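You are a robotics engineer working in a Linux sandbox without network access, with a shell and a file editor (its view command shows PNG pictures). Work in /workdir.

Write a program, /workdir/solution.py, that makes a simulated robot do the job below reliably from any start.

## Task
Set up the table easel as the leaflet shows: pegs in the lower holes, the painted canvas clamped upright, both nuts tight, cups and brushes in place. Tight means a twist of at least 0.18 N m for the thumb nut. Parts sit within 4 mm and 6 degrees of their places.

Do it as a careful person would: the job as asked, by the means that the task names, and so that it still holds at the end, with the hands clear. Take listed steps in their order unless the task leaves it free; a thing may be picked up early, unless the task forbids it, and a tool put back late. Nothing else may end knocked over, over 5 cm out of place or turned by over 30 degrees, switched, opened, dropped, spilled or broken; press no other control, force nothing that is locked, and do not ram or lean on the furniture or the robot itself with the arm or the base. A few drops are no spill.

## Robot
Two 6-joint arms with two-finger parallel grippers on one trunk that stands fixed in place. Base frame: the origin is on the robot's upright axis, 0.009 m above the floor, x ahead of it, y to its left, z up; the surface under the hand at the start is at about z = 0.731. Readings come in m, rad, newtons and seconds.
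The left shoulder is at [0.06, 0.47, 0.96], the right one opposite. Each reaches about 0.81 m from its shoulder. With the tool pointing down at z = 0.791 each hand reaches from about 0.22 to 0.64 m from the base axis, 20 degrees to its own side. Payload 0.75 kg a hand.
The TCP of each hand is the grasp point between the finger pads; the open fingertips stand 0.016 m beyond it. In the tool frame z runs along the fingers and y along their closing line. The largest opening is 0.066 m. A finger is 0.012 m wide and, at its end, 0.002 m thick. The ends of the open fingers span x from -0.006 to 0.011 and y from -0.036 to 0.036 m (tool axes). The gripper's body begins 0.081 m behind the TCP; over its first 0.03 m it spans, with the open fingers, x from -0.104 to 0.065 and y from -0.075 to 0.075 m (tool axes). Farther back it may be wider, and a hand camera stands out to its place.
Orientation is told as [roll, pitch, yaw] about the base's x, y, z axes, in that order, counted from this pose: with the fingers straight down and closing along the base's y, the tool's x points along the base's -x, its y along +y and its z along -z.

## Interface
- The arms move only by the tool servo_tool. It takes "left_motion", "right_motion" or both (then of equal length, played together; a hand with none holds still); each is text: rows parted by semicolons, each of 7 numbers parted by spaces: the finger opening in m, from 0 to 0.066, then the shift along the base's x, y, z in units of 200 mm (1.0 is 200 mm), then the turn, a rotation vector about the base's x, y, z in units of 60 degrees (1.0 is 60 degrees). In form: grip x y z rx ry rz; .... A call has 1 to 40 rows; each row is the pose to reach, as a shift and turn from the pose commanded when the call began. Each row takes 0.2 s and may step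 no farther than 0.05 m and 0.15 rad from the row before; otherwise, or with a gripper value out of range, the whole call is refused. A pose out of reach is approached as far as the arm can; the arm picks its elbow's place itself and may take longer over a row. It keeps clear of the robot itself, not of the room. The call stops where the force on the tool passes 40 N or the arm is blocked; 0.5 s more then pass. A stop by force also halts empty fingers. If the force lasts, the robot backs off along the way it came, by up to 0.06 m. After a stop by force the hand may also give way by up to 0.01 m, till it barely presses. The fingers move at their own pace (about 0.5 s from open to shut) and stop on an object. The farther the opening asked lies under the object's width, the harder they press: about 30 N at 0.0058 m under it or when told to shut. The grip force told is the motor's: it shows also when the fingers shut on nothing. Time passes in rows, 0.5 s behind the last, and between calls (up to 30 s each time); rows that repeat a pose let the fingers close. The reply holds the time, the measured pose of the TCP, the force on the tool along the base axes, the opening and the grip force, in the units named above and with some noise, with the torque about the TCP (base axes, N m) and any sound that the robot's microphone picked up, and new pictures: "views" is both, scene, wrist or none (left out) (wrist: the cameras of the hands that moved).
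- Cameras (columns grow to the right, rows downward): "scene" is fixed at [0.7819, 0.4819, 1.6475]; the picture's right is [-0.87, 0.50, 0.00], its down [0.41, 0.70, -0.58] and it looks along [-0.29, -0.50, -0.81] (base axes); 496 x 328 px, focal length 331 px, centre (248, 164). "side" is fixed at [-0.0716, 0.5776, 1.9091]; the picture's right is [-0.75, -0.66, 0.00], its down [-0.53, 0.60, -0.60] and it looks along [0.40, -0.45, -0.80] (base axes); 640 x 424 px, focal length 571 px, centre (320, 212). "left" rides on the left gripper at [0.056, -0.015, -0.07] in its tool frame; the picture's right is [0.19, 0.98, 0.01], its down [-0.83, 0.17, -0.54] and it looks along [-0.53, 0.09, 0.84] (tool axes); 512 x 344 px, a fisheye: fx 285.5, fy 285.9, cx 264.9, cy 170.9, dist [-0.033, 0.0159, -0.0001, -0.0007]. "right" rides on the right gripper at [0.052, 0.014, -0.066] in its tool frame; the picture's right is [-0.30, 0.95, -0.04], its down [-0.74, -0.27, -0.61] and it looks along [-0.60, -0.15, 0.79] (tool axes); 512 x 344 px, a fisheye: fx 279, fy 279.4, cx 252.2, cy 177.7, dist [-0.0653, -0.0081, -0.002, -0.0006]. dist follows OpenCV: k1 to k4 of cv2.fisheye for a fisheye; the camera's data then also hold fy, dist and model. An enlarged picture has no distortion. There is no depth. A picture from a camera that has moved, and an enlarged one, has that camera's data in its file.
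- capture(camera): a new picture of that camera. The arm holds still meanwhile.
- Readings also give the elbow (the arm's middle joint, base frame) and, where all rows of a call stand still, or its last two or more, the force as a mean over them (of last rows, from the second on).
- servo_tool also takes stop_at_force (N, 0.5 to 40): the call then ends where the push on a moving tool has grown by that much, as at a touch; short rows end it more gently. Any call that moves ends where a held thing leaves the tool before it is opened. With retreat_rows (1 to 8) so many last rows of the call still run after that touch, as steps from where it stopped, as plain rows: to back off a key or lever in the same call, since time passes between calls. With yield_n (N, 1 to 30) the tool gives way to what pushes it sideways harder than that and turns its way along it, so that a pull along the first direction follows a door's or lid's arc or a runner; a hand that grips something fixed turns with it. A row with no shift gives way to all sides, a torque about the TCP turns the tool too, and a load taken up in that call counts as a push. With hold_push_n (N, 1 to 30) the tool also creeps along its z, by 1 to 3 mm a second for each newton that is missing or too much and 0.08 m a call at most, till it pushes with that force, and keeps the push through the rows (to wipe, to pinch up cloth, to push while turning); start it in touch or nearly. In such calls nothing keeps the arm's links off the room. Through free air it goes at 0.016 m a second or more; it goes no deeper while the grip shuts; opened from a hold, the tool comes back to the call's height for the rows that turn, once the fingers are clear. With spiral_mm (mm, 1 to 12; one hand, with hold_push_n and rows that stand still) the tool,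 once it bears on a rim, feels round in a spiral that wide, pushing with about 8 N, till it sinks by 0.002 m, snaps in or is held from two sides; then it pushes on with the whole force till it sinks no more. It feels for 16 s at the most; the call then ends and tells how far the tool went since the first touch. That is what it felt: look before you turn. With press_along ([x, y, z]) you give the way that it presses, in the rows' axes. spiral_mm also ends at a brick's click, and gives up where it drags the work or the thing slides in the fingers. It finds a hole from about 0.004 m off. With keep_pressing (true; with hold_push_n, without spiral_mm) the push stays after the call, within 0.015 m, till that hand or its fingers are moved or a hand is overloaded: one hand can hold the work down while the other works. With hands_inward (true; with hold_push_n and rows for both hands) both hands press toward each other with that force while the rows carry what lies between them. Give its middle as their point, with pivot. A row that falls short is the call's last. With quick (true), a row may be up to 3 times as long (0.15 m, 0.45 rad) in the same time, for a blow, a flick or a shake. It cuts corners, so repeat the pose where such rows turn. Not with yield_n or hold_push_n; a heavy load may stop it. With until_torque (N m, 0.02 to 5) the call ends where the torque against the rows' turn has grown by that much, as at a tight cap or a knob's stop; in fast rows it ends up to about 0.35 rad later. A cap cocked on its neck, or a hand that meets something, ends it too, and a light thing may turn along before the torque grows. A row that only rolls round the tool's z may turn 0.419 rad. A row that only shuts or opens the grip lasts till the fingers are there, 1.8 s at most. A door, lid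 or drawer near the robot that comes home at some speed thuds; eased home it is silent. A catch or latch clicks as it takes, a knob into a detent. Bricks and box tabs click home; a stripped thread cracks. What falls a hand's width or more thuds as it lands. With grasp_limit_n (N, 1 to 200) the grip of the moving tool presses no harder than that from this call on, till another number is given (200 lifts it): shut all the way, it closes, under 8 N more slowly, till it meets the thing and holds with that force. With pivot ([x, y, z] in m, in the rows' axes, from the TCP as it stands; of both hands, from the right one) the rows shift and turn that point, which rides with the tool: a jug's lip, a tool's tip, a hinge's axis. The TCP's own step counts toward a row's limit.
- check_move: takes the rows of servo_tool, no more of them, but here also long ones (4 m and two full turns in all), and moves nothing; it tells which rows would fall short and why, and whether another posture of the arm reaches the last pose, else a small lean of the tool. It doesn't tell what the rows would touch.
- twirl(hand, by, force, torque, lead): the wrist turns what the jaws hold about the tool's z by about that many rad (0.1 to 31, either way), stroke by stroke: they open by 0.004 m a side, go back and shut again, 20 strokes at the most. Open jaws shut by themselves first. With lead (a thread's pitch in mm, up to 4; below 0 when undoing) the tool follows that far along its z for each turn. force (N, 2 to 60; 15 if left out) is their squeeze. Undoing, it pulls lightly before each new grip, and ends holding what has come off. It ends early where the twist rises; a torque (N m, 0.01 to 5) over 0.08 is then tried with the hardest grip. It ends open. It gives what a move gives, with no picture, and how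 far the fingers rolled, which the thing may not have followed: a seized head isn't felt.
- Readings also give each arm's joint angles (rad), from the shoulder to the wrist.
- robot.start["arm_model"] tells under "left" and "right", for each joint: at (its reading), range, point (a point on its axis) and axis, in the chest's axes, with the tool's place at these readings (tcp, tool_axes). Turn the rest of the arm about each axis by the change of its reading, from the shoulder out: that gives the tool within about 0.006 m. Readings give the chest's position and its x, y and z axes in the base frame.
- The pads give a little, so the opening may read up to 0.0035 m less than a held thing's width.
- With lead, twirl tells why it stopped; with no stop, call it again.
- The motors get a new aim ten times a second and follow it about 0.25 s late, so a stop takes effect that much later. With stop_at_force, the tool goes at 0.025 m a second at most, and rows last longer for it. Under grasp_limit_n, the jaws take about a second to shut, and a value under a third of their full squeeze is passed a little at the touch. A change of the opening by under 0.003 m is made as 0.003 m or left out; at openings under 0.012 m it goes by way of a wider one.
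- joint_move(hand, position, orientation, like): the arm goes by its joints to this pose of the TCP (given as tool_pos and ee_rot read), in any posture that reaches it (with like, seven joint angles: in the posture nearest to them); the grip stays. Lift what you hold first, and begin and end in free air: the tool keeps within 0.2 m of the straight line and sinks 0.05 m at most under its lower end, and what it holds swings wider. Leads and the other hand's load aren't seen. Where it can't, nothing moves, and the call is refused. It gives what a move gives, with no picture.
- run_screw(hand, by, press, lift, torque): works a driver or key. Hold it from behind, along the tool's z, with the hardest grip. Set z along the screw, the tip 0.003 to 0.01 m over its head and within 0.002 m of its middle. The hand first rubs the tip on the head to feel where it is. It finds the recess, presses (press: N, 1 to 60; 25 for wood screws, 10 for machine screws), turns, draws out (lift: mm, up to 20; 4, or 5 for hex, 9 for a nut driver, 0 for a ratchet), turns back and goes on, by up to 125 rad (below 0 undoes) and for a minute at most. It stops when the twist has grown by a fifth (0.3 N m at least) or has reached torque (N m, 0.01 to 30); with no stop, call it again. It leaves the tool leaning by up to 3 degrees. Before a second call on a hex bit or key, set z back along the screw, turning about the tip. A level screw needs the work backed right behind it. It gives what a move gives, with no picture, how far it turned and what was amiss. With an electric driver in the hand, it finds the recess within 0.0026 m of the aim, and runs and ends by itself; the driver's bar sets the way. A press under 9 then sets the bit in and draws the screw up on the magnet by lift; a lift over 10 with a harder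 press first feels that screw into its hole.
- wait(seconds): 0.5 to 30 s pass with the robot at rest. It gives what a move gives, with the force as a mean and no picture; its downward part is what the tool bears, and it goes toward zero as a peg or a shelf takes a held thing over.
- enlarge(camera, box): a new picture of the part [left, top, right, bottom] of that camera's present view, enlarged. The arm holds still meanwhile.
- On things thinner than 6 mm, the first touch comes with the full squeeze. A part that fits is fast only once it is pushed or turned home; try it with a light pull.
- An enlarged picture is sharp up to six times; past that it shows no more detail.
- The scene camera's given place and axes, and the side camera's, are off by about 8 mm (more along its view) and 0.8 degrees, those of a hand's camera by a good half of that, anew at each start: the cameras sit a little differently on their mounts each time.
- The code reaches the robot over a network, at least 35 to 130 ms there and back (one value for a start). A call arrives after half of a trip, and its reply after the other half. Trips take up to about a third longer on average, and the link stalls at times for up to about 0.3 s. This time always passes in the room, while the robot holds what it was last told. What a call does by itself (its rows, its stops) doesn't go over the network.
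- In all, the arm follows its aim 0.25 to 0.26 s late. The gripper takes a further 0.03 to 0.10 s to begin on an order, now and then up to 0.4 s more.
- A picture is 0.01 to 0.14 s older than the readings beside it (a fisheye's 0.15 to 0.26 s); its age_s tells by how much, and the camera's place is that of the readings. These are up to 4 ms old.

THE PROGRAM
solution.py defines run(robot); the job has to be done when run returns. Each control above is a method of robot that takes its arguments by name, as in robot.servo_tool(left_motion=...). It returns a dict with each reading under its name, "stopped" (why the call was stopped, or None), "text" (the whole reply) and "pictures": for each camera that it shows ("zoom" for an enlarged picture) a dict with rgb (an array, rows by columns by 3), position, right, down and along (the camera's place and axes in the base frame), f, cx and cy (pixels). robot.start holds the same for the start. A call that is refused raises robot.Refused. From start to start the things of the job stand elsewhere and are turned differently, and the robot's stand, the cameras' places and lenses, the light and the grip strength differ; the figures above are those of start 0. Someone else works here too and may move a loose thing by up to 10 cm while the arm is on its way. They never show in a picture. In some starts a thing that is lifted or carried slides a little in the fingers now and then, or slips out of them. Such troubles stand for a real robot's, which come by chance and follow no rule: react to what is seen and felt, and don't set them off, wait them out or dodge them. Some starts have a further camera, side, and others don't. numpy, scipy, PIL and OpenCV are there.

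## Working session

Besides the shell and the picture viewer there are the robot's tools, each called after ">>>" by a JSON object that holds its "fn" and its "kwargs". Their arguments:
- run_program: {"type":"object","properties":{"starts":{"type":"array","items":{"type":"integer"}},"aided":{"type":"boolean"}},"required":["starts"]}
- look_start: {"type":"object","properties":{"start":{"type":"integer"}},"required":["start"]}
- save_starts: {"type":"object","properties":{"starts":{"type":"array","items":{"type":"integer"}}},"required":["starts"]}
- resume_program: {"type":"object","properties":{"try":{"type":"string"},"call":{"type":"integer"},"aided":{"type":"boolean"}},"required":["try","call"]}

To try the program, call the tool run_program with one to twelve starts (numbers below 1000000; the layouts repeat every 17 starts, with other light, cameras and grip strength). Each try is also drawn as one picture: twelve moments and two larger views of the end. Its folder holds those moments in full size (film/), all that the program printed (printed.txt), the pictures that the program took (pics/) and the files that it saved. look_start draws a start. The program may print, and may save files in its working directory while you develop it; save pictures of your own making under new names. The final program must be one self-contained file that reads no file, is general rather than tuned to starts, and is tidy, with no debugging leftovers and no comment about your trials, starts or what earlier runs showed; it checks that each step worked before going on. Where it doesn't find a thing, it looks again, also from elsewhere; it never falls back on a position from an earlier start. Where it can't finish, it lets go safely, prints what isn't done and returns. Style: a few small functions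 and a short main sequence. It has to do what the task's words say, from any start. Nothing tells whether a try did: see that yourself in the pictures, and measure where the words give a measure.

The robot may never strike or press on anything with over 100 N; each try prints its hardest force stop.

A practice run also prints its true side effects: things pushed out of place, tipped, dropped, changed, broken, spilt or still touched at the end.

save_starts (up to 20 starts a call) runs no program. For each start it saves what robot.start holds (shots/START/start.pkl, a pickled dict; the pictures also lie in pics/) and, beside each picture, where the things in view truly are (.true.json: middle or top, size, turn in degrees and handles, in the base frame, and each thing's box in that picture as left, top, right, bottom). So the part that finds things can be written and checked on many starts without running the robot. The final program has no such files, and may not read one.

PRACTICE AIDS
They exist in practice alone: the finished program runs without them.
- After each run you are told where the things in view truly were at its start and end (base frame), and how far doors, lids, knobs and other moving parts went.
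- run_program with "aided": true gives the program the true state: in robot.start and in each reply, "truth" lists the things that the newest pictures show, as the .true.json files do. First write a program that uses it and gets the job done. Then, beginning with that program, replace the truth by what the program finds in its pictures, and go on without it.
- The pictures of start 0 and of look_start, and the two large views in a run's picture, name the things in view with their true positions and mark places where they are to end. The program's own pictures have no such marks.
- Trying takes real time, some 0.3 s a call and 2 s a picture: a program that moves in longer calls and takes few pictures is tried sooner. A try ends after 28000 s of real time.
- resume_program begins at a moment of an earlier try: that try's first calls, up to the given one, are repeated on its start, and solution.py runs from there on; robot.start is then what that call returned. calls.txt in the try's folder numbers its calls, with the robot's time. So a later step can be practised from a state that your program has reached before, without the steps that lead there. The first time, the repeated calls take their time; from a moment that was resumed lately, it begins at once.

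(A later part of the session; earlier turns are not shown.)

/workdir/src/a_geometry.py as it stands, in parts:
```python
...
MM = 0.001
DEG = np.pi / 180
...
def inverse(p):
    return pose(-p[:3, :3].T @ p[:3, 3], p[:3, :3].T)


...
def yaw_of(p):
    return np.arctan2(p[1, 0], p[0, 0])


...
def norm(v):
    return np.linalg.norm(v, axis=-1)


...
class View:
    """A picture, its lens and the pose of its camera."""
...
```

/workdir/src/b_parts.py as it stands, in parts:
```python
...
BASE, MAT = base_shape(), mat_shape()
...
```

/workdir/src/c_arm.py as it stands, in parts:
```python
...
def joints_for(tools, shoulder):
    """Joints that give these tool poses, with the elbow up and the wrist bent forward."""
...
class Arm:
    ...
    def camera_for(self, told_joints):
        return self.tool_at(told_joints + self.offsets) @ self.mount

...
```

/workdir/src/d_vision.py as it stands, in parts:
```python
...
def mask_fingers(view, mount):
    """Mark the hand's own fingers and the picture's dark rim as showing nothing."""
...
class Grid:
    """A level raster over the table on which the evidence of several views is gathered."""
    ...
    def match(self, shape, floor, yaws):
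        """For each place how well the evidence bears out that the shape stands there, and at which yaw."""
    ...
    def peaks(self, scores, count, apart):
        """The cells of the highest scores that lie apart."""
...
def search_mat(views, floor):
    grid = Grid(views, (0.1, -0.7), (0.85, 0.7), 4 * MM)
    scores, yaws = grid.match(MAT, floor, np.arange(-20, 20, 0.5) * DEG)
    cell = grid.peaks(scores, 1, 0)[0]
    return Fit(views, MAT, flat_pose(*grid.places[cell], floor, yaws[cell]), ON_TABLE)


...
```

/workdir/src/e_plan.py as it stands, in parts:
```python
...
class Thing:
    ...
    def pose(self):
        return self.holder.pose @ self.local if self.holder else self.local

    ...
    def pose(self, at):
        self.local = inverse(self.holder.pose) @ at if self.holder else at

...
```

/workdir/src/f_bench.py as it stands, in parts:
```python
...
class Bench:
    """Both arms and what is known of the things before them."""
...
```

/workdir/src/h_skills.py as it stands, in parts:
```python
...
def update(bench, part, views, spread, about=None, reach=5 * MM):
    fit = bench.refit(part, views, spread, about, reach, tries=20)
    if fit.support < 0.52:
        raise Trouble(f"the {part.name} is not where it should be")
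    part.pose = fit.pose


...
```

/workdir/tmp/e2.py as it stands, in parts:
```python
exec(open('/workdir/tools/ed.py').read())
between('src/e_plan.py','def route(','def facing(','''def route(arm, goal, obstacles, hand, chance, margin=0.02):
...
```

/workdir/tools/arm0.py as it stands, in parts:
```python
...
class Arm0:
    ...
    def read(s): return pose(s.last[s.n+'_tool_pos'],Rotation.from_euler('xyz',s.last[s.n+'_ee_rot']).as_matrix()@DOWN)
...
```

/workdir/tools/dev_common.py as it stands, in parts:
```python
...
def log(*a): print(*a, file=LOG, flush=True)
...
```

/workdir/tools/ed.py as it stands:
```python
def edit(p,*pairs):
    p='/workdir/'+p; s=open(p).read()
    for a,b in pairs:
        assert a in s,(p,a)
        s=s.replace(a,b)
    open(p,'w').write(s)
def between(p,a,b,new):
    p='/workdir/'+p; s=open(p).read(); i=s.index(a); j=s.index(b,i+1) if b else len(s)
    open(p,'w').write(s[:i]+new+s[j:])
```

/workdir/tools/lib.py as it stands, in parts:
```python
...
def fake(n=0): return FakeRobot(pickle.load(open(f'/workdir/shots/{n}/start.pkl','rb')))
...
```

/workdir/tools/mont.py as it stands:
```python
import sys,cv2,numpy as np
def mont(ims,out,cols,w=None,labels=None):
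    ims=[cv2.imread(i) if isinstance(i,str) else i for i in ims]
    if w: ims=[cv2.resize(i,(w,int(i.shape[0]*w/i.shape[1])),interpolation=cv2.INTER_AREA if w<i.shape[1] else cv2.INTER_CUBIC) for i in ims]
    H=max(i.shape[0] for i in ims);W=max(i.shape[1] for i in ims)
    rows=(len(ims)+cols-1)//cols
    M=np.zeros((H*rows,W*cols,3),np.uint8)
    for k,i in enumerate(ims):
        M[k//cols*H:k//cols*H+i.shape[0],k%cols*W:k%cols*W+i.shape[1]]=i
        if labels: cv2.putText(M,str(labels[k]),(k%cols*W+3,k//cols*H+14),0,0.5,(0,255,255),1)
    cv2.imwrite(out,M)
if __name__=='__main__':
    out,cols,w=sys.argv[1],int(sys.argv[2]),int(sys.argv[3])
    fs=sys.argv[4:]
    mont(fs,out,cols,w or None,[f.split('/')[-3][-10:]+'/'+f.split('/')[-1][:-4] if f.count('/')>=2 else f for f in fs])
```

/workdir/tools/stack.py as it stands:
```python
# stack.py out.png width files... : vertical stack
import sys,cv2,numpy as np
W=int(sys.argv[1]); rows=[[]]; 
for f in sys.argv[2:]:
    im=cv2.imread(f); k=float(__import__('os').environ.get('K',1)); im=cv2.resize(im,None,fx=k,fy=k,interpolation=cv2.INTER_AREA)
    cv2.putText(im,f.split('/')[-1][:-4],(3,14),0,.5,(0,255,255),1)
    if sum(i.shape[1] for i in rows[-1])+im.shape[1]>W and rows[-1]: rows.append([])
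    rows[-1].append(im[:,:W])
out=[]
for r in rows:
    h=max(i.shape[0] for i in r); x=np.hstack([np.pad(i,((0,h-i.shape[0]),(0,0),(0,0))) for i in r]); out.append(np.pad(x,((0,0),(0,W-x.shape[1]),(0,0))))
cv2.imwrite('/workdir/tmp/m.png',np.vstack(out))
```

```bash
cd /workdir && for r in 043_start4 043_start7 043_start3 044_start11 044_start15 044_start13; do echo == $r; sed -n '/STEP 0 /,/STEP 2/p' runs/$r/log.txt | grep "sink\|MISPL\|plan.*0\.[0-9]* .*seat" | sed 's/\[[0-9]* t[0-9]* cpu[0-9]*\]//; s/  */ /g' | cut -c1-130; done
```

```text
== 043_start4
 plan upright 1.0 left pad [ 0. 0. 70.] z [ 0. -0.87 -0.5 ] y [1. 0. 0.] seat
 plan upright 0.18 left pad [ 0. -0. 70.] z [ 0. -0.87 -0.5 ] y [1. 0. 0.] seat
 sink [0. 0.] 0 [ 0.1 0.2 38.7] -> [ 0.3 0.9 34.3] [ 0.4 0.1 -0.2] F [-1. -1. 4.] w 16.8 33.4 
 sink [1.4 0. ] 0 [ 1.6 0. 38.2] -> [ 2. 0.9 35.9] [ 0.3 -0. -0.3] F [-0. -2. 5.] w 16.8 33.1 
 sink [-1.4 0. ] 0 [-1.2 0.4 39.8] -> [0.1 0.6 0.8] [ 0.4 0.1 -0.6] F [-0. -0. 6.] w 16.8 33.2 
 MISPLACED upright [-0.1 -0.3 1.6] tilt 0.1
 plan upright 1.47 left pad [ 0. 0. 70.] z [ 0. -0.74 -0.67] y [1. 0. 0.] seat
 plan upright 0.27 left pad [ 0. 0. 70.] z [ 0. -0.74 -0.67] y [1. 0. 0.] seat
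 sink [0. 0.] 0 [-0.1 0.4 38.9] -> [0.6 0.7 5.7] [ 0.6 0.1 -0.2] F [-2. -2. 7.] w 16.8 33.0 
 sink [0. 0.] 12 [0.6 0.7 5.7] -> [1.5 1.4 4.7] [ 0.9 -0.2 -0.2] F [-0. -3. 21.] w 16.9 32.9 
 sink [0. 0.] 25 [1.5 1.4 4.7] -> [ 0.4 -3.3 -9.9] [-0.2 0.4 -0.2] F [ 6. 2. 22.] w 16.9 33.3 
 MISPLACED upright [-0.1 -2.3 -9.3] tilt 0.3
 MISPLACED upright [ 0.2 1.5 -8.5] tilt 0.4
 plan upright 0.99 right pad [ 0. 0. 70.] z [ 0. 0.87 -0.5 ] y [-1. -0. -0.] seat
 plan upright 0.25 right pad [ 0. 0. 70.] z [ 0. 0.87 -0.5 ] y [-1. -0. -0.] seat
 sink [0. 0.] 0 [-0.1 -0. 38.3] -> [-0.4 1.1 27.2] [ 0.5 -0.2 0.3] F [ 1. -3. 5.] w 16.8 32.5 
 sink [0. 0.] 12 [-0.4 1.1 27.2] -> [ 1.4 -2.7 -7.2] [-1.1 -0.2 -0.2] F [-0. 0. 9.] w 16.8 33.1 
 MISPLACED upright [ 1.9 -0.6 -6.7] tilt 0.5
 MISPLACED upright [-0.2 -0.8 -8.2] tilt 1.0
 plan upright 0.98 right pad [ 0. 0. 70.] z [ 0. -0.87 -0.5 ] y [1. 0. 0.] seat
 plan upright 0.25 right pad [ 0. -0. 70.] z [ 0. -0.87 -0.5 ] y [1. 0. 0.] seat
 sink [0. 0.] 0 [-0. -0.1 37.8] -> [-0.5 0.8 12.1] [ 0.5 -0.5 0.3] F [ 1. -3. 5.] w 16.8 33.0 
 sink [0. 0.] 12 [-0.5 0.8 12.1] -> [ 0.8 -2.3 -5. ] [-0.5 -0.5 -0. ] F [-0. 2. 11.] w 16.8 33.1 
 MISPLACED upright [ 0.1 -1.7 -5.8] tilt 0.5
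 MISPLACED upright [ 0. -0.1 -0.2] tilt 0.6
== 043_start7
 plan upright 0.93 left pad [ 0. 0. 70.] z [ 0. -0.74 -0.67] y [1. 0. 0.] seat
 plan upright 0.2 left pad [-0. 2. 71.] z [-0. -0.75 -0.66] y [ 1. -0. -0.] seat
 sink [0. 0.] 0 [ 0.2 -0.6 37.2] -> [-0.1 0.2 -1.2] [ 0.1 0.1 -0.4] F [-0. -2. 5.] w 16.9 28.6 
 MISPLACED upright [0. 0.1 0. ] tilt 0.6
 plan upright 1.16 right pad [ 0. 0. 70.] z [ 0. -0.74 -0.67] y [1. 0. 0.] seat
 plan upright 0.2 right pad [ 0. -1. 71.] z [-0. -0.71 -0.7 ] y [ 1. -0. -0.] seat
 sink [0. 0.] 0 [ 0.3 0.4 39. ] -> [-0.5 1.6 15.9] [ 0.7 -0.1 0.6] F [ 2. -6. 11.] w 16.9 27.7 
 sink [0. 0.] 12 [-0.5 1.6 15.9] -> [ 0.9 -1.5 -5.8] [-0. -0.5 0.2] F [ 2. -2. 16.] w 16.9 28.2 
 MISPLACED upright [ 1. -1.7 -5.6] tilt 1.0
 MISPLACED upright [ 1.2 -0.7 -5.6] tilt 1.0
 plan upright 0.85 right pad [ 0. 0. 70.] z [-0.74 0. -0.67] y [-0. -1. -0.] seat
 plan upright 0.19 right pad [-0. -0. 70.] z [-0.75 -0. -0.66] y [-0. -1. 0.] seat
 sink [0. 0.] 0 [-0.1 -0.4 38.4] -> [-0.3 0.2 35.1] [-0.2 0.4 -0.3] F [2. 0. 4.] w 13.1 27.9 
 sink [1.4 0. ] 0 [ 1. 0.3 38.1] -> [-0.2 0.8 34.7] [ 0. 0.6 -0.2] F [ 3. -2. 5.] w 13.1 28.1 
 sink [-1.4 0. ] 0 [-1.8 0.3 37.8] -> [-3. 1. 36.2] [ 0.2 0.7 -0. ] F [ 1. -1. 5.] w 13.1 28.2 
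 sink [-0.7 1.2] 0 [-1.2 1.3 39.2] -> [-2.3 2.3 36.2] [-0. 0.4 -0.3] F [ 1. -1. 6.] w 13.1 27.7 
 sink [ 0.7 -1.2] 0 [ 0.6 -1.7 39. ] -> [-0.5 -0.5 36.4] [-0.4 0.5 -0.4] F [1. 1. 6.] w 13.2 27.8 
 sink [-0.7 -1.2] 0 [-0.7 -1.1 39.7] -> [-2.9 -1. 36.3] [-0.5 0.8 -0.6] F [ 2. -1. 6.] w 13.2 28.1 
 sink [0.7 1.2] 0 [ 0.6 1.2 39.7] -> [-2.1 0.7 1.3] [0.2 0.8 0. ] F [ 0. -2. 10.] w 13.1 28.1 
 MISPLACED upright [-0.4 -0.2 0.5] tilt 0.5
== 043_start3
 plan upright 1.01 left pad [ 0. 0. 70.] z [ 0. 0.74 -0.67] y [-1. -0. -0.] seat
 plan upright 0.22 left pad [-0. 1. 70.] z [-0. 0.72 -0.69] y [-1. -0. 0.] seat
 sink [0. 0.] 0 [-0.2 0.1 38.4] -> [ 0.4 1.1 26.8] [ 0.8 0.4 -0.3] F [-2. -5. 11.] w 16.7 33.0 
 sink [0. 0.] 12 [ 0.4 1.1 26.8] -> [ 0.2 1.3 26.9] [ 0.9 0.4 -0.5] F [-1. -3. 19.] w 16.7 33.1 
 sink [0. 0.] 25 [ 0.2 1.3 26.9] -> [-1.4 -6. -1.8] [-0.3 0.7 0.2] F [ 0. -3. 25.] w 16.7 32.9 
 MISPLACED upright [ 0.1 -3.5 0.1] tilt 0.3
 plan upright 1.13 right pad [ 0. 0. 70.] z [ 0. -0.74 -0.67] y [1. 0. 0.] seat
 plan upright 0.19 right pad [ 0. 0. 70.] z [ 0. -0.74 -0.67] y [1. 0. 0.] seat
 sink [0. 0.] 0 [ 0.1 -0.3 38.6] -> [-0.6 0.6 21.6] [ 0.7 -0.2 0.5] F [ 3. -5. 10.] w 16.7 33.3 
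 sink [0. 0.] 12 [-0.6 0.6 21.6] -> [ 1.3 -3.2 0.3] [ 0. -0.3 -0. ] F [ 7. -9. 22.] w 16.7 32.9 
 MISPLACED upright [0.2 2.6 0.7] tilt 1.9
== 044_start11
 plan upright 1.49 left pad [ 0. -7. 111.] z [ 0. -0.87 -0.5 ] y [1. 0. 0.] seat
 plan upright 0.22 left pad [ -0. -8. 111.] z [-0. -0.88 -0.47] y [ 1. 0. -0.] seat
 sink [0. 0.] 0 [ 0.1 0.3 37. ] -> [-0. -0.3 -0.5] [ 0. 0.1 -0.3] F [-4. -1. 2.] w 16.9 23.4 
 MISPLACED upright [-0.4 -0.3 0.5] tilt 0.6
 plan upright 0.98 right pad [ 0. -7. 66.] z [ 0. -0.87 -0.5 ] y [1. 0. 0.] seat
 plan upright 0.22 right pad [ 0. -7. 65.] z [-0. -0.87 -0.5 ] y [ 1. -0. -0.] seat
 sink [0. 0.] 0 [ 0.1 0.3 36.7] -> [-0.4 1.7 22.8] [0.5 0. 0.2] F [ 5. -4. 9.] w 16.9 23.6 
 sink [0. 0.] 10 [-0.4 1.7 22.8] -> [-0.4 2. 22.7] [0.8 0.1 0.3] F [ 1. -2. 18.] w 16.9 24.5 
 sink [0. 0.] 22 [-0.4 2. 22.7] -> [ 3.3 -7.7 -1.6] [-1.7 -0.6 0.3] F [-1. 4. 17.] w 16.9 24.2 
 MISPLACED upright [ 2.2 -2.9 0.5] tilt 0.5
== 044_start15
 plan upright 1.17 left pad [ 0. -7. 66.] z [ 0. -0.87 -0.5 ] y [1. 0. 0.] seat
 plan upright 0.28 left pad [ 0. -7. 66.] z [ 0. -0.87 -0.5 ] y [1. 0. 0.] seat
 sink [0. 0.] 0 [ 0.2 0.1 37.1] -> [ 0.2 0.3 -0.7] [ 0.4 0.4 -0.4] F [ 0. -1. 5.] w 17.0 24.9 
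 MISPLACED upright [ 0.2 -0.7 1.4] tilt 0.3
 plan upright 1.46 right pad [ 0. -7. 66.] z [ 0. -0.87 -0.5 ] y [1. 0. 0.] seat
 plan upright 0.3 right pad [ 0. -7. 66.] z [ 0. -0.87 -0.5 ] y [1. 0. 0.] seat
 sink [0. 0.] 0 [-0.4 0.1 37.3] -> [-0.3 1.7 7.8] [ 0.6 -0.4 0.2] F [ 4. -8. 8.] w 17.0 25.0 
 sink [0. 0.] 10 [-0.3 1.7 7.8] -> [ 0.5 0.3 -1.5] [-0.1 -0.5 0.3] F [ 0. -1. 13.] w 17.0 25.0 
 MISPLACED upright [ 0.1 -0.1 0.3] tilt 0.5
== 044_start13
 plan upright 0.92 left pad [ 0. 7. 66.] z [ 0. 0.87 -0.5 ] y [-1. -0. -0.] seat
 plan upright 0.21 left pad [ 0. 8. 64.] z [-0. 0.85 -0.53] y [-1. -0. 0.] seat
 sink [0. 0.] 0 [-0.3 0.4 37.6] -> [ 0.8 -0. -1.2] [ 0.1 -0.1 -0.2] F [-2. -4. 5.] w 16.8 33.3 
 MISPLACED upright [-0.3 0.3 -0.1] tilt 0.5
 plan upright 1.49 left pad [ 0. -7. 111.] z [ 0. -0.87 -0.5 ] y [1. 0. 0.] seat
 plan upright 0.24 left pad [ 0. -6. 111.] z [-0. -0.89 -0.45] y [ 1. -0. -0.] seat
 sink [0. 0.] 0 [-0. 0.4 36.1] -> [ 0.1 2. -0.9] [ 0.6 -0. -0.3] F [ 1. -1. 6.] w 16.8 33.3 
 MISPLACED upright [-0.1 -0.3 0.1] tilt 0.6
```

```bash
cd /workdir && cat tools/lib.py; cat tmp/f1.py; ls runs/044_start16/pics/*.png | wc -l; K=0.6 python tools/stack.py 1420 $(ls runs/044_start16/pics/0[0-9][0-9]_*.png | grep -v 000_[lr])
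```

```text
import sys,glob,pickle,os,time
sys.path[:0]=['/workdir/tools']
for _f in sorted(glob.glob('/workdir/src/*.py')): exec(compile(open(_f).read(),_f,'exec'))
from mont import mont
np.set_printoptions(precision=2,suppress=True,linewidth=190)
U6=np.repeat([MM,DEG],3)
class FakeRobot:
    def __init__(s,start): s.start=start
def fake(n=0): return FakeRobot(pickle.load(open(f'/workdir/shots/{n}/start.pkl','rb')))
def draw(v,items,scale=1,mask=True):
    im=v.rgb[...,::-1].copy()
    if mask: im[v.free==0]=im[v.free==0]*.7+(60,0,0)
    im=cv2.resize(im,None,fx=scale,fy=scale,interpolation=cv2.INTER_CUBIC)
    for sh,T in items:
        eye=carry(inverse(T),v.pose[:3,3]);p=sh.outline(eye)[0];p=p[~sh.hides(eye,p)]
        for u in v.pixels(carry(T,p)):
            if abs(u).max()<3000: cv2.circle(im,tuple(((u+.5)*scale*4-2).round().astype(int).tolist()),3,(0,255,0),-1,cv2.LINE_AA,2)
    return im
def true_pose(t): return flat_pose(*t['centre'][:2],t['foot_top_z'][0],t['yaw']*DEG)
def unpack(d):
    v=View(dict(rgb=d['rgb'],right=X,down=Y,along=Z,position=X,f=1,cx=0,cy=0));v.pose=d['pose'];v.focus=d['focus'];v.centre=d['centre'];v.dist=d['dist'];v.opening=d['opening'];v.told_joints=d['told'];v.name=d['arm'];v.mount=d['mount'];v.told_mount=d['told_mount']
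    mask_fingers(v,d['mount']);return v
def kind_of(n): return {'easel upright':'upright','rest peg':'peg','picture ledge':'ledge','top clamp':'clamp','painted canvas':'canvas','dipper cup':'cup','thumb nut':'nut','easel base':'base'}.get(n,n.replace('stencil ',''))
exec(open('/workdir/tools/lib.py').read())
def case(f):
    c=pickle.load(open(f,'rb')); V=[]
    for d in c['views']:
        v=unpack(d); v.free=d['free']; v.cast=d['cast']; V.append(v)
        if 'doubt' in d: v.doubt=d['doubt']
    b=Bench(fake(0)); b.things=[Thing(n,BASE if n=='base' else SHAPES[n],p) for n,p in c['things']]; b.base=b.things[0]; b.mat=Thing('mat',MAT,c['mat'])
    th=Thing(c['name'],SHAPES[c['name']],c['pose']); b.things.append(th); return b,th,V,c
def refit2(self, thing, views, spread, about=None, reach=5 * MM, tries=1):
        covers = [(other.shape, other.pose) for other in self.things
                  if other is not thing and norm(other.pose[:3, 3] - thing.pose[:3, 3]) < 0.3] + [(MAT, shifted(self.mat.pose, -Z * 2 * MM))]
        about = thing.pose if about is None else about
        best = Fit(views, thing.shape, thing.pose, spread, about, covers, reach, SL)
        for attempt in range(tries - 1):
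            if best.support > 0.75: break
            step = self.chance.normal(size=6) * spread * 1.5 * (self.chance.uniform(size=6) < (1, 0.5)[attempt % 2])
            guess = about @ nudged(np.eye(4), step) @ inverse(about) @ (thing.pose, best.pose)[attempt % 2]
            fit = Fit(views, thing.shape, guess, spread, about, covers, 2 * reach, SL)
            fit = Fit(views, thing.shape, fit.pose, spread, about, covers, reach, SL)
            if fit.support > best.support + 0.03: best = fit
        best.n=attempt
        return best
if __name__=='__main__':
  for f in sys.argv[1:]:
    b,th,V,c=case(f); k=dict(c['k'],tries=16); print(f[5:],th.name)
    for SL in (.5*MM,1):
        t=time.time(); R=[refit2(b,th,V,*c['a'],**k) for _ in range(5)]; print('   ',SL,[(round(float(r.support),2),r.n) for r in R],twist_to(th.pose,max(R,key=lambda r:r.support).pose)/U6,round((time.time()-t)/5,1))
20
```

View /workdir/tmp/m.png

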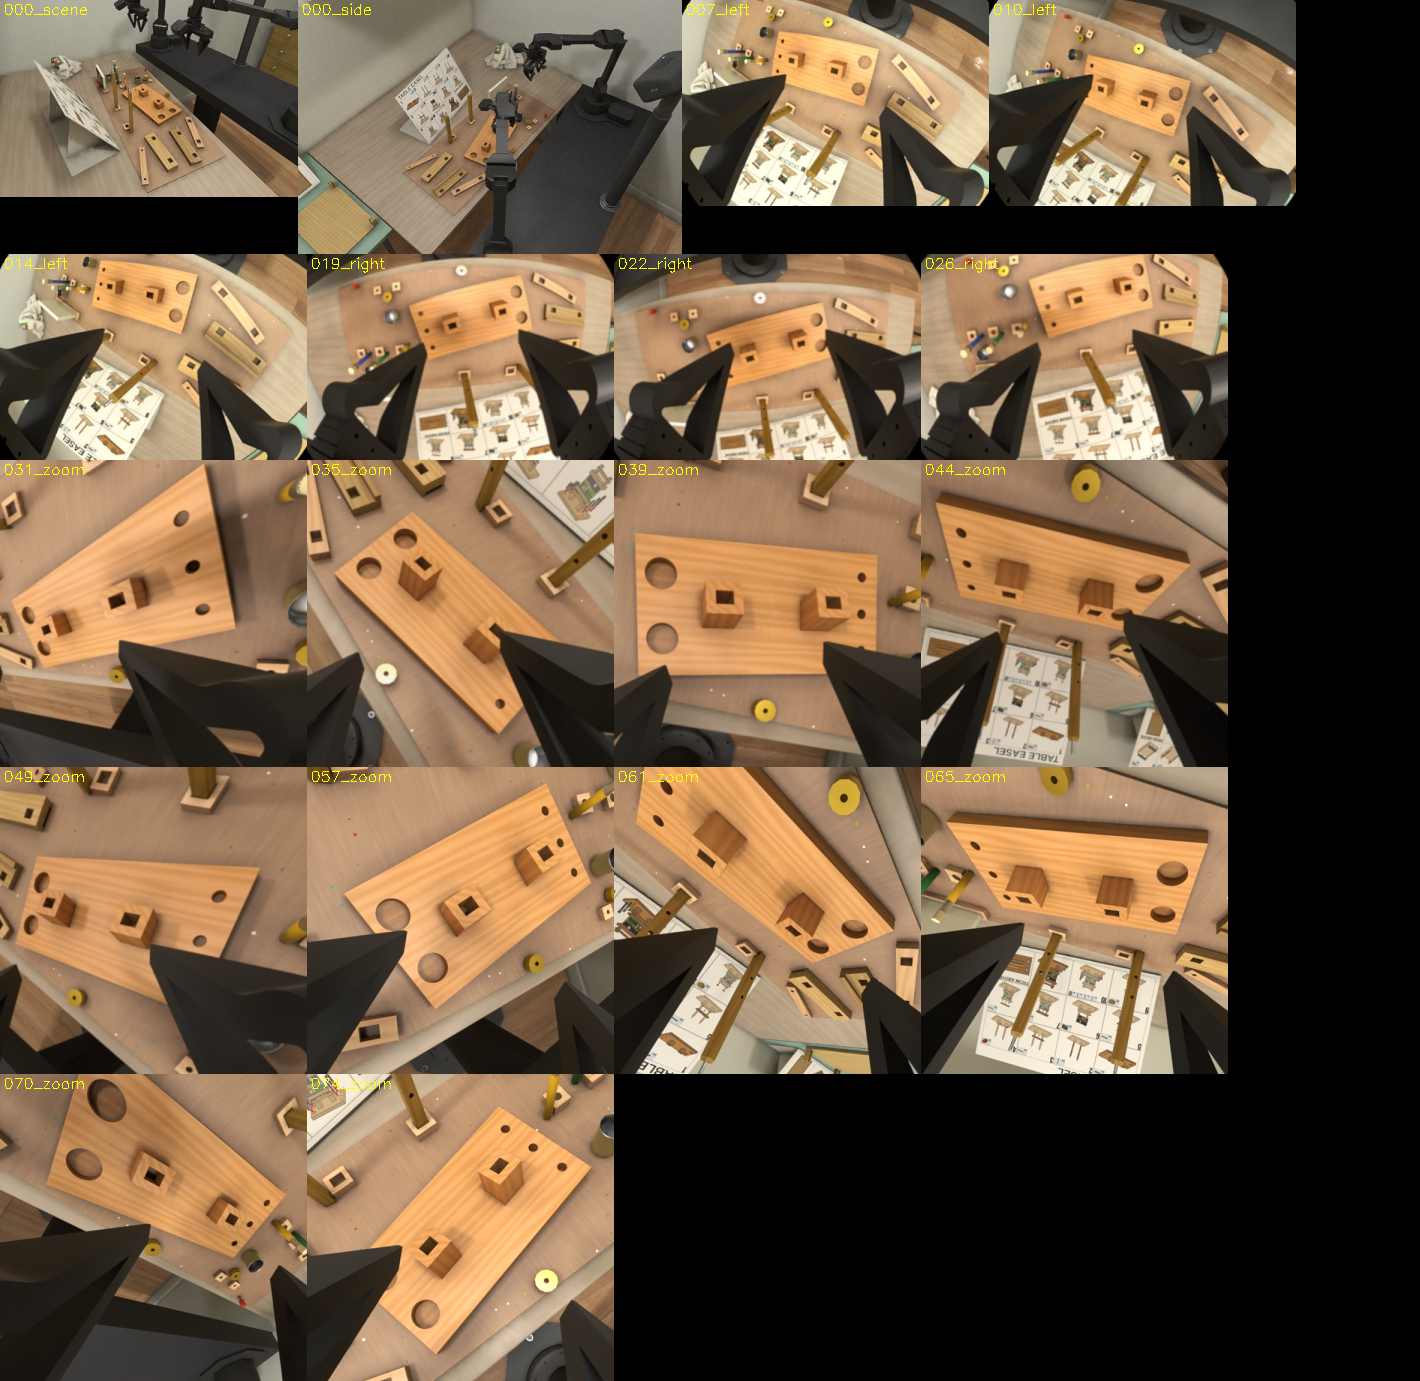

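```bash
cd /workdir && cat runs/044_start16/pics/031_zoom.json | tr -d ' \n' | cut -c1-400; cat >> tools/lib.py <<'EOF'

def run_views(d,first=0,count=16,state='end'):
    import json
    S=pickle.load(open(f'{d}/state_{state}.pkl','rb')); n=int(d.split('start')[-1]); b=Bench(fake(n)); V=[]
    for a,s in zip(b.arms,S['arms']): a.__dict__.update(s)
    b.floor=S['floor']; cams=[l.split('camera')[1] for l in open(d+'/calls.txt') if 'camera' in l]
    for f,c in list(zip([f for f in sorted(glob.glob(d+'/pics/*.png'),key=lambda f:int(os.path.basename(f).split('_')[0])) if '/000_' not in f],cams))[first:first+count]:
        v=View(dict(json.load(open(f[:-3]+'json')),rgb=cv2.imread(f)[...,::-1])); a=b.arms['right' in c[:12]]
        v.arm,v.opening=a,.066; v.told_joints=joints_for(v.pose@inverse(a.told_mount),a.told_shoulder); v.pose=a.camera_for(v.told_joints); mask_fingers(v,a.mount); V.append(v)
    return b,V
EOF
echo; grep -m2 camera runs/044_start16/calls.txt; cat > tmp/m2.py <<'EOF'
exec(open('/workdir/tools/lib.py').read())
M=pickle.load(open('/workdir/tmp/mats.pkl','rb'))
for d in sorted(glob.glob('/workdir/runs/04[34]_*')):
    b,V=run_views(d); n=int(d.split('start')[-1]); f=search_mat(V,b.floor)
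    grid = Grid(V, (0.1, -0.7), (0.85, 0.7), 4 * MM); scores, yaws = grid.match(MAT, b.floor, np.arange(-20, 20, 0.5) * DEG)
    print(n,round(f.support,2),f.count,f.pose[:2,3]/MM,round(yaw_of(f.pose)/DEG,1),(f.pose[:2,3]-M[n][:2,3])/MM,[round(float(scores[c]),2) for c in grid.peaks(scores,3,.02)],flush=True)
EOF
python tmp/m2.py
```

```text
{"position":[0.4572,-0.2012,1.0434],"right":[-0.3505,-0.6739,-0.6503],"down":[-0.8752,-0.0114,0.4836],"along":[-0.3333,0.7387,-0.5858],"f":328.7,"cx":62.6,"cy":359.1,"age_s":0.233}
Traceback (most recent call last):
  File "/workdir/tmp/m2.py", line 4, in <module>
    b,V=run_views(d); n=int(d.split('start')[-1]); f=search_mat(V,b.floor)
                                                     ~~~~~~~~~~^^^^^^^^^^^
  File "/workdir/src/d_vision.py", line 215, in search_mat
    return Fit(views, MAT, flat_pose(*grid.places[cell], floor, yaws[cell]), ON_TABLE)
  File "/workdir/src/d_vision.py", line 77, in __init__
    miss, slope, weight, close = map(np.concatenate, zip(*parts))
    ^^^^^^^^^^^^^^^^^^^^^^^^^^
ValueError: not enough values to unpack (expected 4, got 0)
```

```bash
cd /workdir && sed -n 4,8p runs/044_start16/calls.txt | cut -c1-100; python - <<'EOF'
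exec(open('/workdir/tools/ed.py').read())
edit('tools/lib.py',("cams=[l.split('camera')[1] for l in open(d+'/calls.txt') if 'camera' in l]","cams=['left']*3+['right']*8+['left']*5"))
EOF
python tmp/m2.py
```

```text
4 5.0 s servo_tool
5 6.1 s wait
6 6.1 s capture
7 7.5 s servo_tool
8 8.5 s wait
0 0.76 4392 [511.4  -32.11] -2.8 [  2.11 -11.01] [0.5, 0.5, 0.48]
1 0.68 3522 [ 508.06 -103.68] -1.1 [ 1.75 33.83] [0.62, 0.55, 0.53]
2 0.79 3761 [446.21  65.32] 3.4 [-0.75  0.35] [0.58, 0.5, 0.49]
3 0.79 3589 [470.7  -10.67] -4.7 [ 0.41 -7.15] [0.54, 0.52, 0.5]
4 0.73 3879 [461.02  52.21] 6.1 [-4.24  8.61] [0.56, 0.47, 0.45]
5 0.71 4183 [423.35 -63.93] -4.6 [-4.82  8.98] [0.5, 0.45, 0.44]
6 0.69 4634 [491.52 -10.04] -4.9 [13.92  3.12] [0.68, 0.58, 0.57]
7 0.76 3170 [445.29   7.27] -2.1 [10.48 -8.78] [0.49, 0.42, 0.41]
10 0.83 4222 [470.84 -11.87] 6.6 [ 3.67 -4.23] [0.65, 0.57, 0.56]
11 0.8 3864 [462.56 -69.29] -6.5 [7.64 0.42] [0.66, 0.55, 0.55]
12 0.67 3828 [496.75 -48.36] -0.4 [ 6.05 -8.17] [0.45, 0.43, 0.41]
13 0.68 3748 [465.36  67.56] 1.8 [  33.14 -271.25] [0.68, 0.58, 0.57]
14 0.69 3525 [422.2  -79.51] 0.2 [  2.7  -11.83] [0.71, 0.62, 0.62]
15 0.66 3939 [483.97 -16.84] 5.0 [ 19.31 -19.33] [0.63, 0.56, 0.54]
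16 0.3 4801 [433.88 -46.98] -6.7 [-31.09   0.13] [0.5, 0.48, 0.47]
9 0.78 3456 [466.94  29.53] 1.9 [-9.88 -2.77] [0.56, 0.48, 0.47]
```

```bash
cd /workdir && cat > tools/holds.py <<'EOF'
import sys,glob,re,numpy as np,collections
np.set_printoptions(precision=1,suppress=True,linewidth=200)
D=collections.defaultdict(list)
for r in sys.argv[1:]:
  for d in sorted(glob.glob(f'/workdir/runs/{r}_*')):
    prev=None
    for l in open(d+'/log.txt'):
        m=re.match(r'\s+\d+ (\w+) (.*) moved \[(.*)\] sup (\S+) (\d+)',l)
        if not m: continue
        v=np.array(m[3].split(),float); tag=m[1]+('2' if prev==m[1]=='line_up' else ''); prev=m[1] if tag!='line_up2' else None
        D[tag,m[2].split()[-1] if 'brush' in m[2] else m[2]].append((np.linalg.norm(v[:3]),np.linalg.norm(v[3:]),float(m[4])*100,int(m[5])))
for k in sorted(D):
    if k[0] in ('take','check_hold','line_up','inspect'):
        a=np.array(D[k]); print(f'{k[0]:11}{k[1]:11}{len(a):3}','mm',np.percentile(a[:,0],[50,90,100]),'deg',np.percentile(a[:,1],[50,90,100]),'sup',np.percentile(a[:,2],[0,10,50]).round(),'n',np.percentile(a[:,3],[10,50]).round())
EOF
python tools/holds.py 044
```

```text
check_hold brush       10 mm [0.6 1.3 2.3] deg [0.5 1.2 1.5] sup [ 0. 50. 64.] n [14. 28.]
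check_hold canvas       7 mm [1.4 3.7 4.4] deg [0.9 2.  2.3] sup [19. 26. 71.] n [39. 67.]
check_hold clamp        4 mm [0.8 1.  1. ] deg [0.2 0.2 0.2] sup [70. 74. 85.] n [ 98. 124.]
check_hold cross rail   7 mm [1.7 2.7 3.1] deg [1.1 1.5 1.6] sup [81. 81. 87.] n [74. 82.]
check_hold cup         16 mm [0.8 1.1 2.1] deg [0.5 1.8 2.1] sup [75. 79. 82.] n [44. 48.]
check_hold head rail    5 mm [0.7 1.7 1.7] deg [0.2 1.1 1.6] sup [58. 59. 72.] n [37. 50.]
check_hold ledge        8 mm [1.  2.1 2.8] deg [0.3 0.7 0.7] sup [72. 80. 88.] n [ 56. 130.]
check_hold nut         10 mm [0.7 1.1 1.7] deg [0.3 0.7 2.1] sup [67. 68. 76.] n [41. 55.]
check_hold peg         69 mm [0.6 1.3 2.4] deg [0.6 1.5 4. ] sup [17. 68. 84.] n [33. 41.]
check_hold upright     16 mm [1.4 5.2 8.7] deg [1.2 3.6 6.9] sup [33. 48. 70.] n [ 70. 111.]
inspect    canvas       3 mm [2.9 4.4 4.7] deg [0.7 1.5 1.7] sup [67. 68. 74.] n [333. 375.]
inspect    clamp        1 mm [2. 2. 2.] deg [0.2 0.2 0.2] sup [69. 69. 69.] n [523. 523.]
inspect    cross rail   1 mm [2.5 2.5 2.5] deg [0.3 0.3 0.3] sup [85. 85. 85.] n [171. 171.]
inspect    head rail    2 mm [2.1 2.5 2.6] deg [0.6 0.8 0.9] sup [94. 94. 95.] n [227. 229.]
inspect    ledge        4 mm [2.2 3.9 4.5] deg [1.  2.1 2.5] sup [84. 85. 88.] n [275. 424.]
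inspect    upright      1 mm [2.1 2.1 2.1] deg [1. 1. 1.] sup [82. 82. 82.] n [622. 622.]
line_up    brush        9 mm [0.9 1.7 3. ] deg [0.9 1.2 1.8] sup [79. 83. 86.] n [81. 96.]
line_up    canvas       4 mm [2.  7.6 9.8] deg [1.1 2.8 3.2] sup [62. 63. 68.] n [260. 328.]
line_up    clamp        3 mm [0.9 1.  1. ] deg [0.3 0.3 0.3] sup [76. 79. 89.] n [494. 506.]
line_up    cross rail   6 mm [1.6 2.8 3.6] deg [1.3 2.6 3.6] sup [88. 88. 90.] n [418. 544.]
line_up    cup          6 mm [1.1 1.8 2.4] deg [0.4 1.7 1.8] sup [78. 83. 89.] n [104. 131.]
line_up    head rail    3 mm [1.3 3.4 3.9] deg [0.2 0.7 0.8] sup [80. 80. 82.] n [221. 245.]
line_up    ledge        4 mm [1.1 1.9 2.3] deg [0.7 1.1 1.2] sup [83. 84. 88.] n [515. 690.]
line_up    nut          7 mm [0.9 1.1 1.2] deg [0.1 0.7 1.1] sup [72. 74. 77.] n [132. 145.]
line_up    peg         10 mm [1.4 2.7 3.9] deg [0.5 1.9 8.6] sup [82. 84. 86.] n [ 98. 114.]
line_up    upright     15 mm [2.1 4.4 5.3] deg [0.9 2.  2.5] sup [64. 67. 79.] n [228. 298.]
take       brush       10 mm [0.5 0.9 1.5] deg [0.  0.  0.4] sup [59. 72. 84.] n [24. 86.]
take       canvas       7 mm [3.4 6.3 7.8] deg [0.2 0.4 0.5] sup [64. 73. 81.] n [ 95. 106.]
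take       clamp        4 mm [0.8 1.2 1.2] deg [0. 0. 0.] sup [84. 86. 94.] n [126. 168.]
take       cross rail   7 mm [0.5 1.2 1.3] deg [0. 0. 0.] sup [85. 89. 91.] n [100. 121.]
take       cup         11 mm [0.7 0.9 1.7] deg [0. 0. 0.] sup [82. 83. 89.] n [40. 67.]
take       head rail    5 mm [0.8 2.1 2.6] deg [0.  0.2 0.4] sup [76. 81. 89.] n [43. 68.]
take       ledge        8 mm [0.6 1.5 1.9] deg [0. 0. 0.] sup [86. 87. 90.] n [100. 149.]
take       nut          8 mm [0.4 0.6 0.6] deg [0. 0. 0.] sup [75. 82. 87.] n [56. 76.]
take       peg         39 mm [0.7 1.2 4.9] deg [0.  0.  0.4] sup [70. 82. 90.] n [47. 75.]
take       upright     16 mm [1.4 3.9 9.4] deg [0.  0.3 0.4] sup [76. 79. 84.] n [204. 292.]
```

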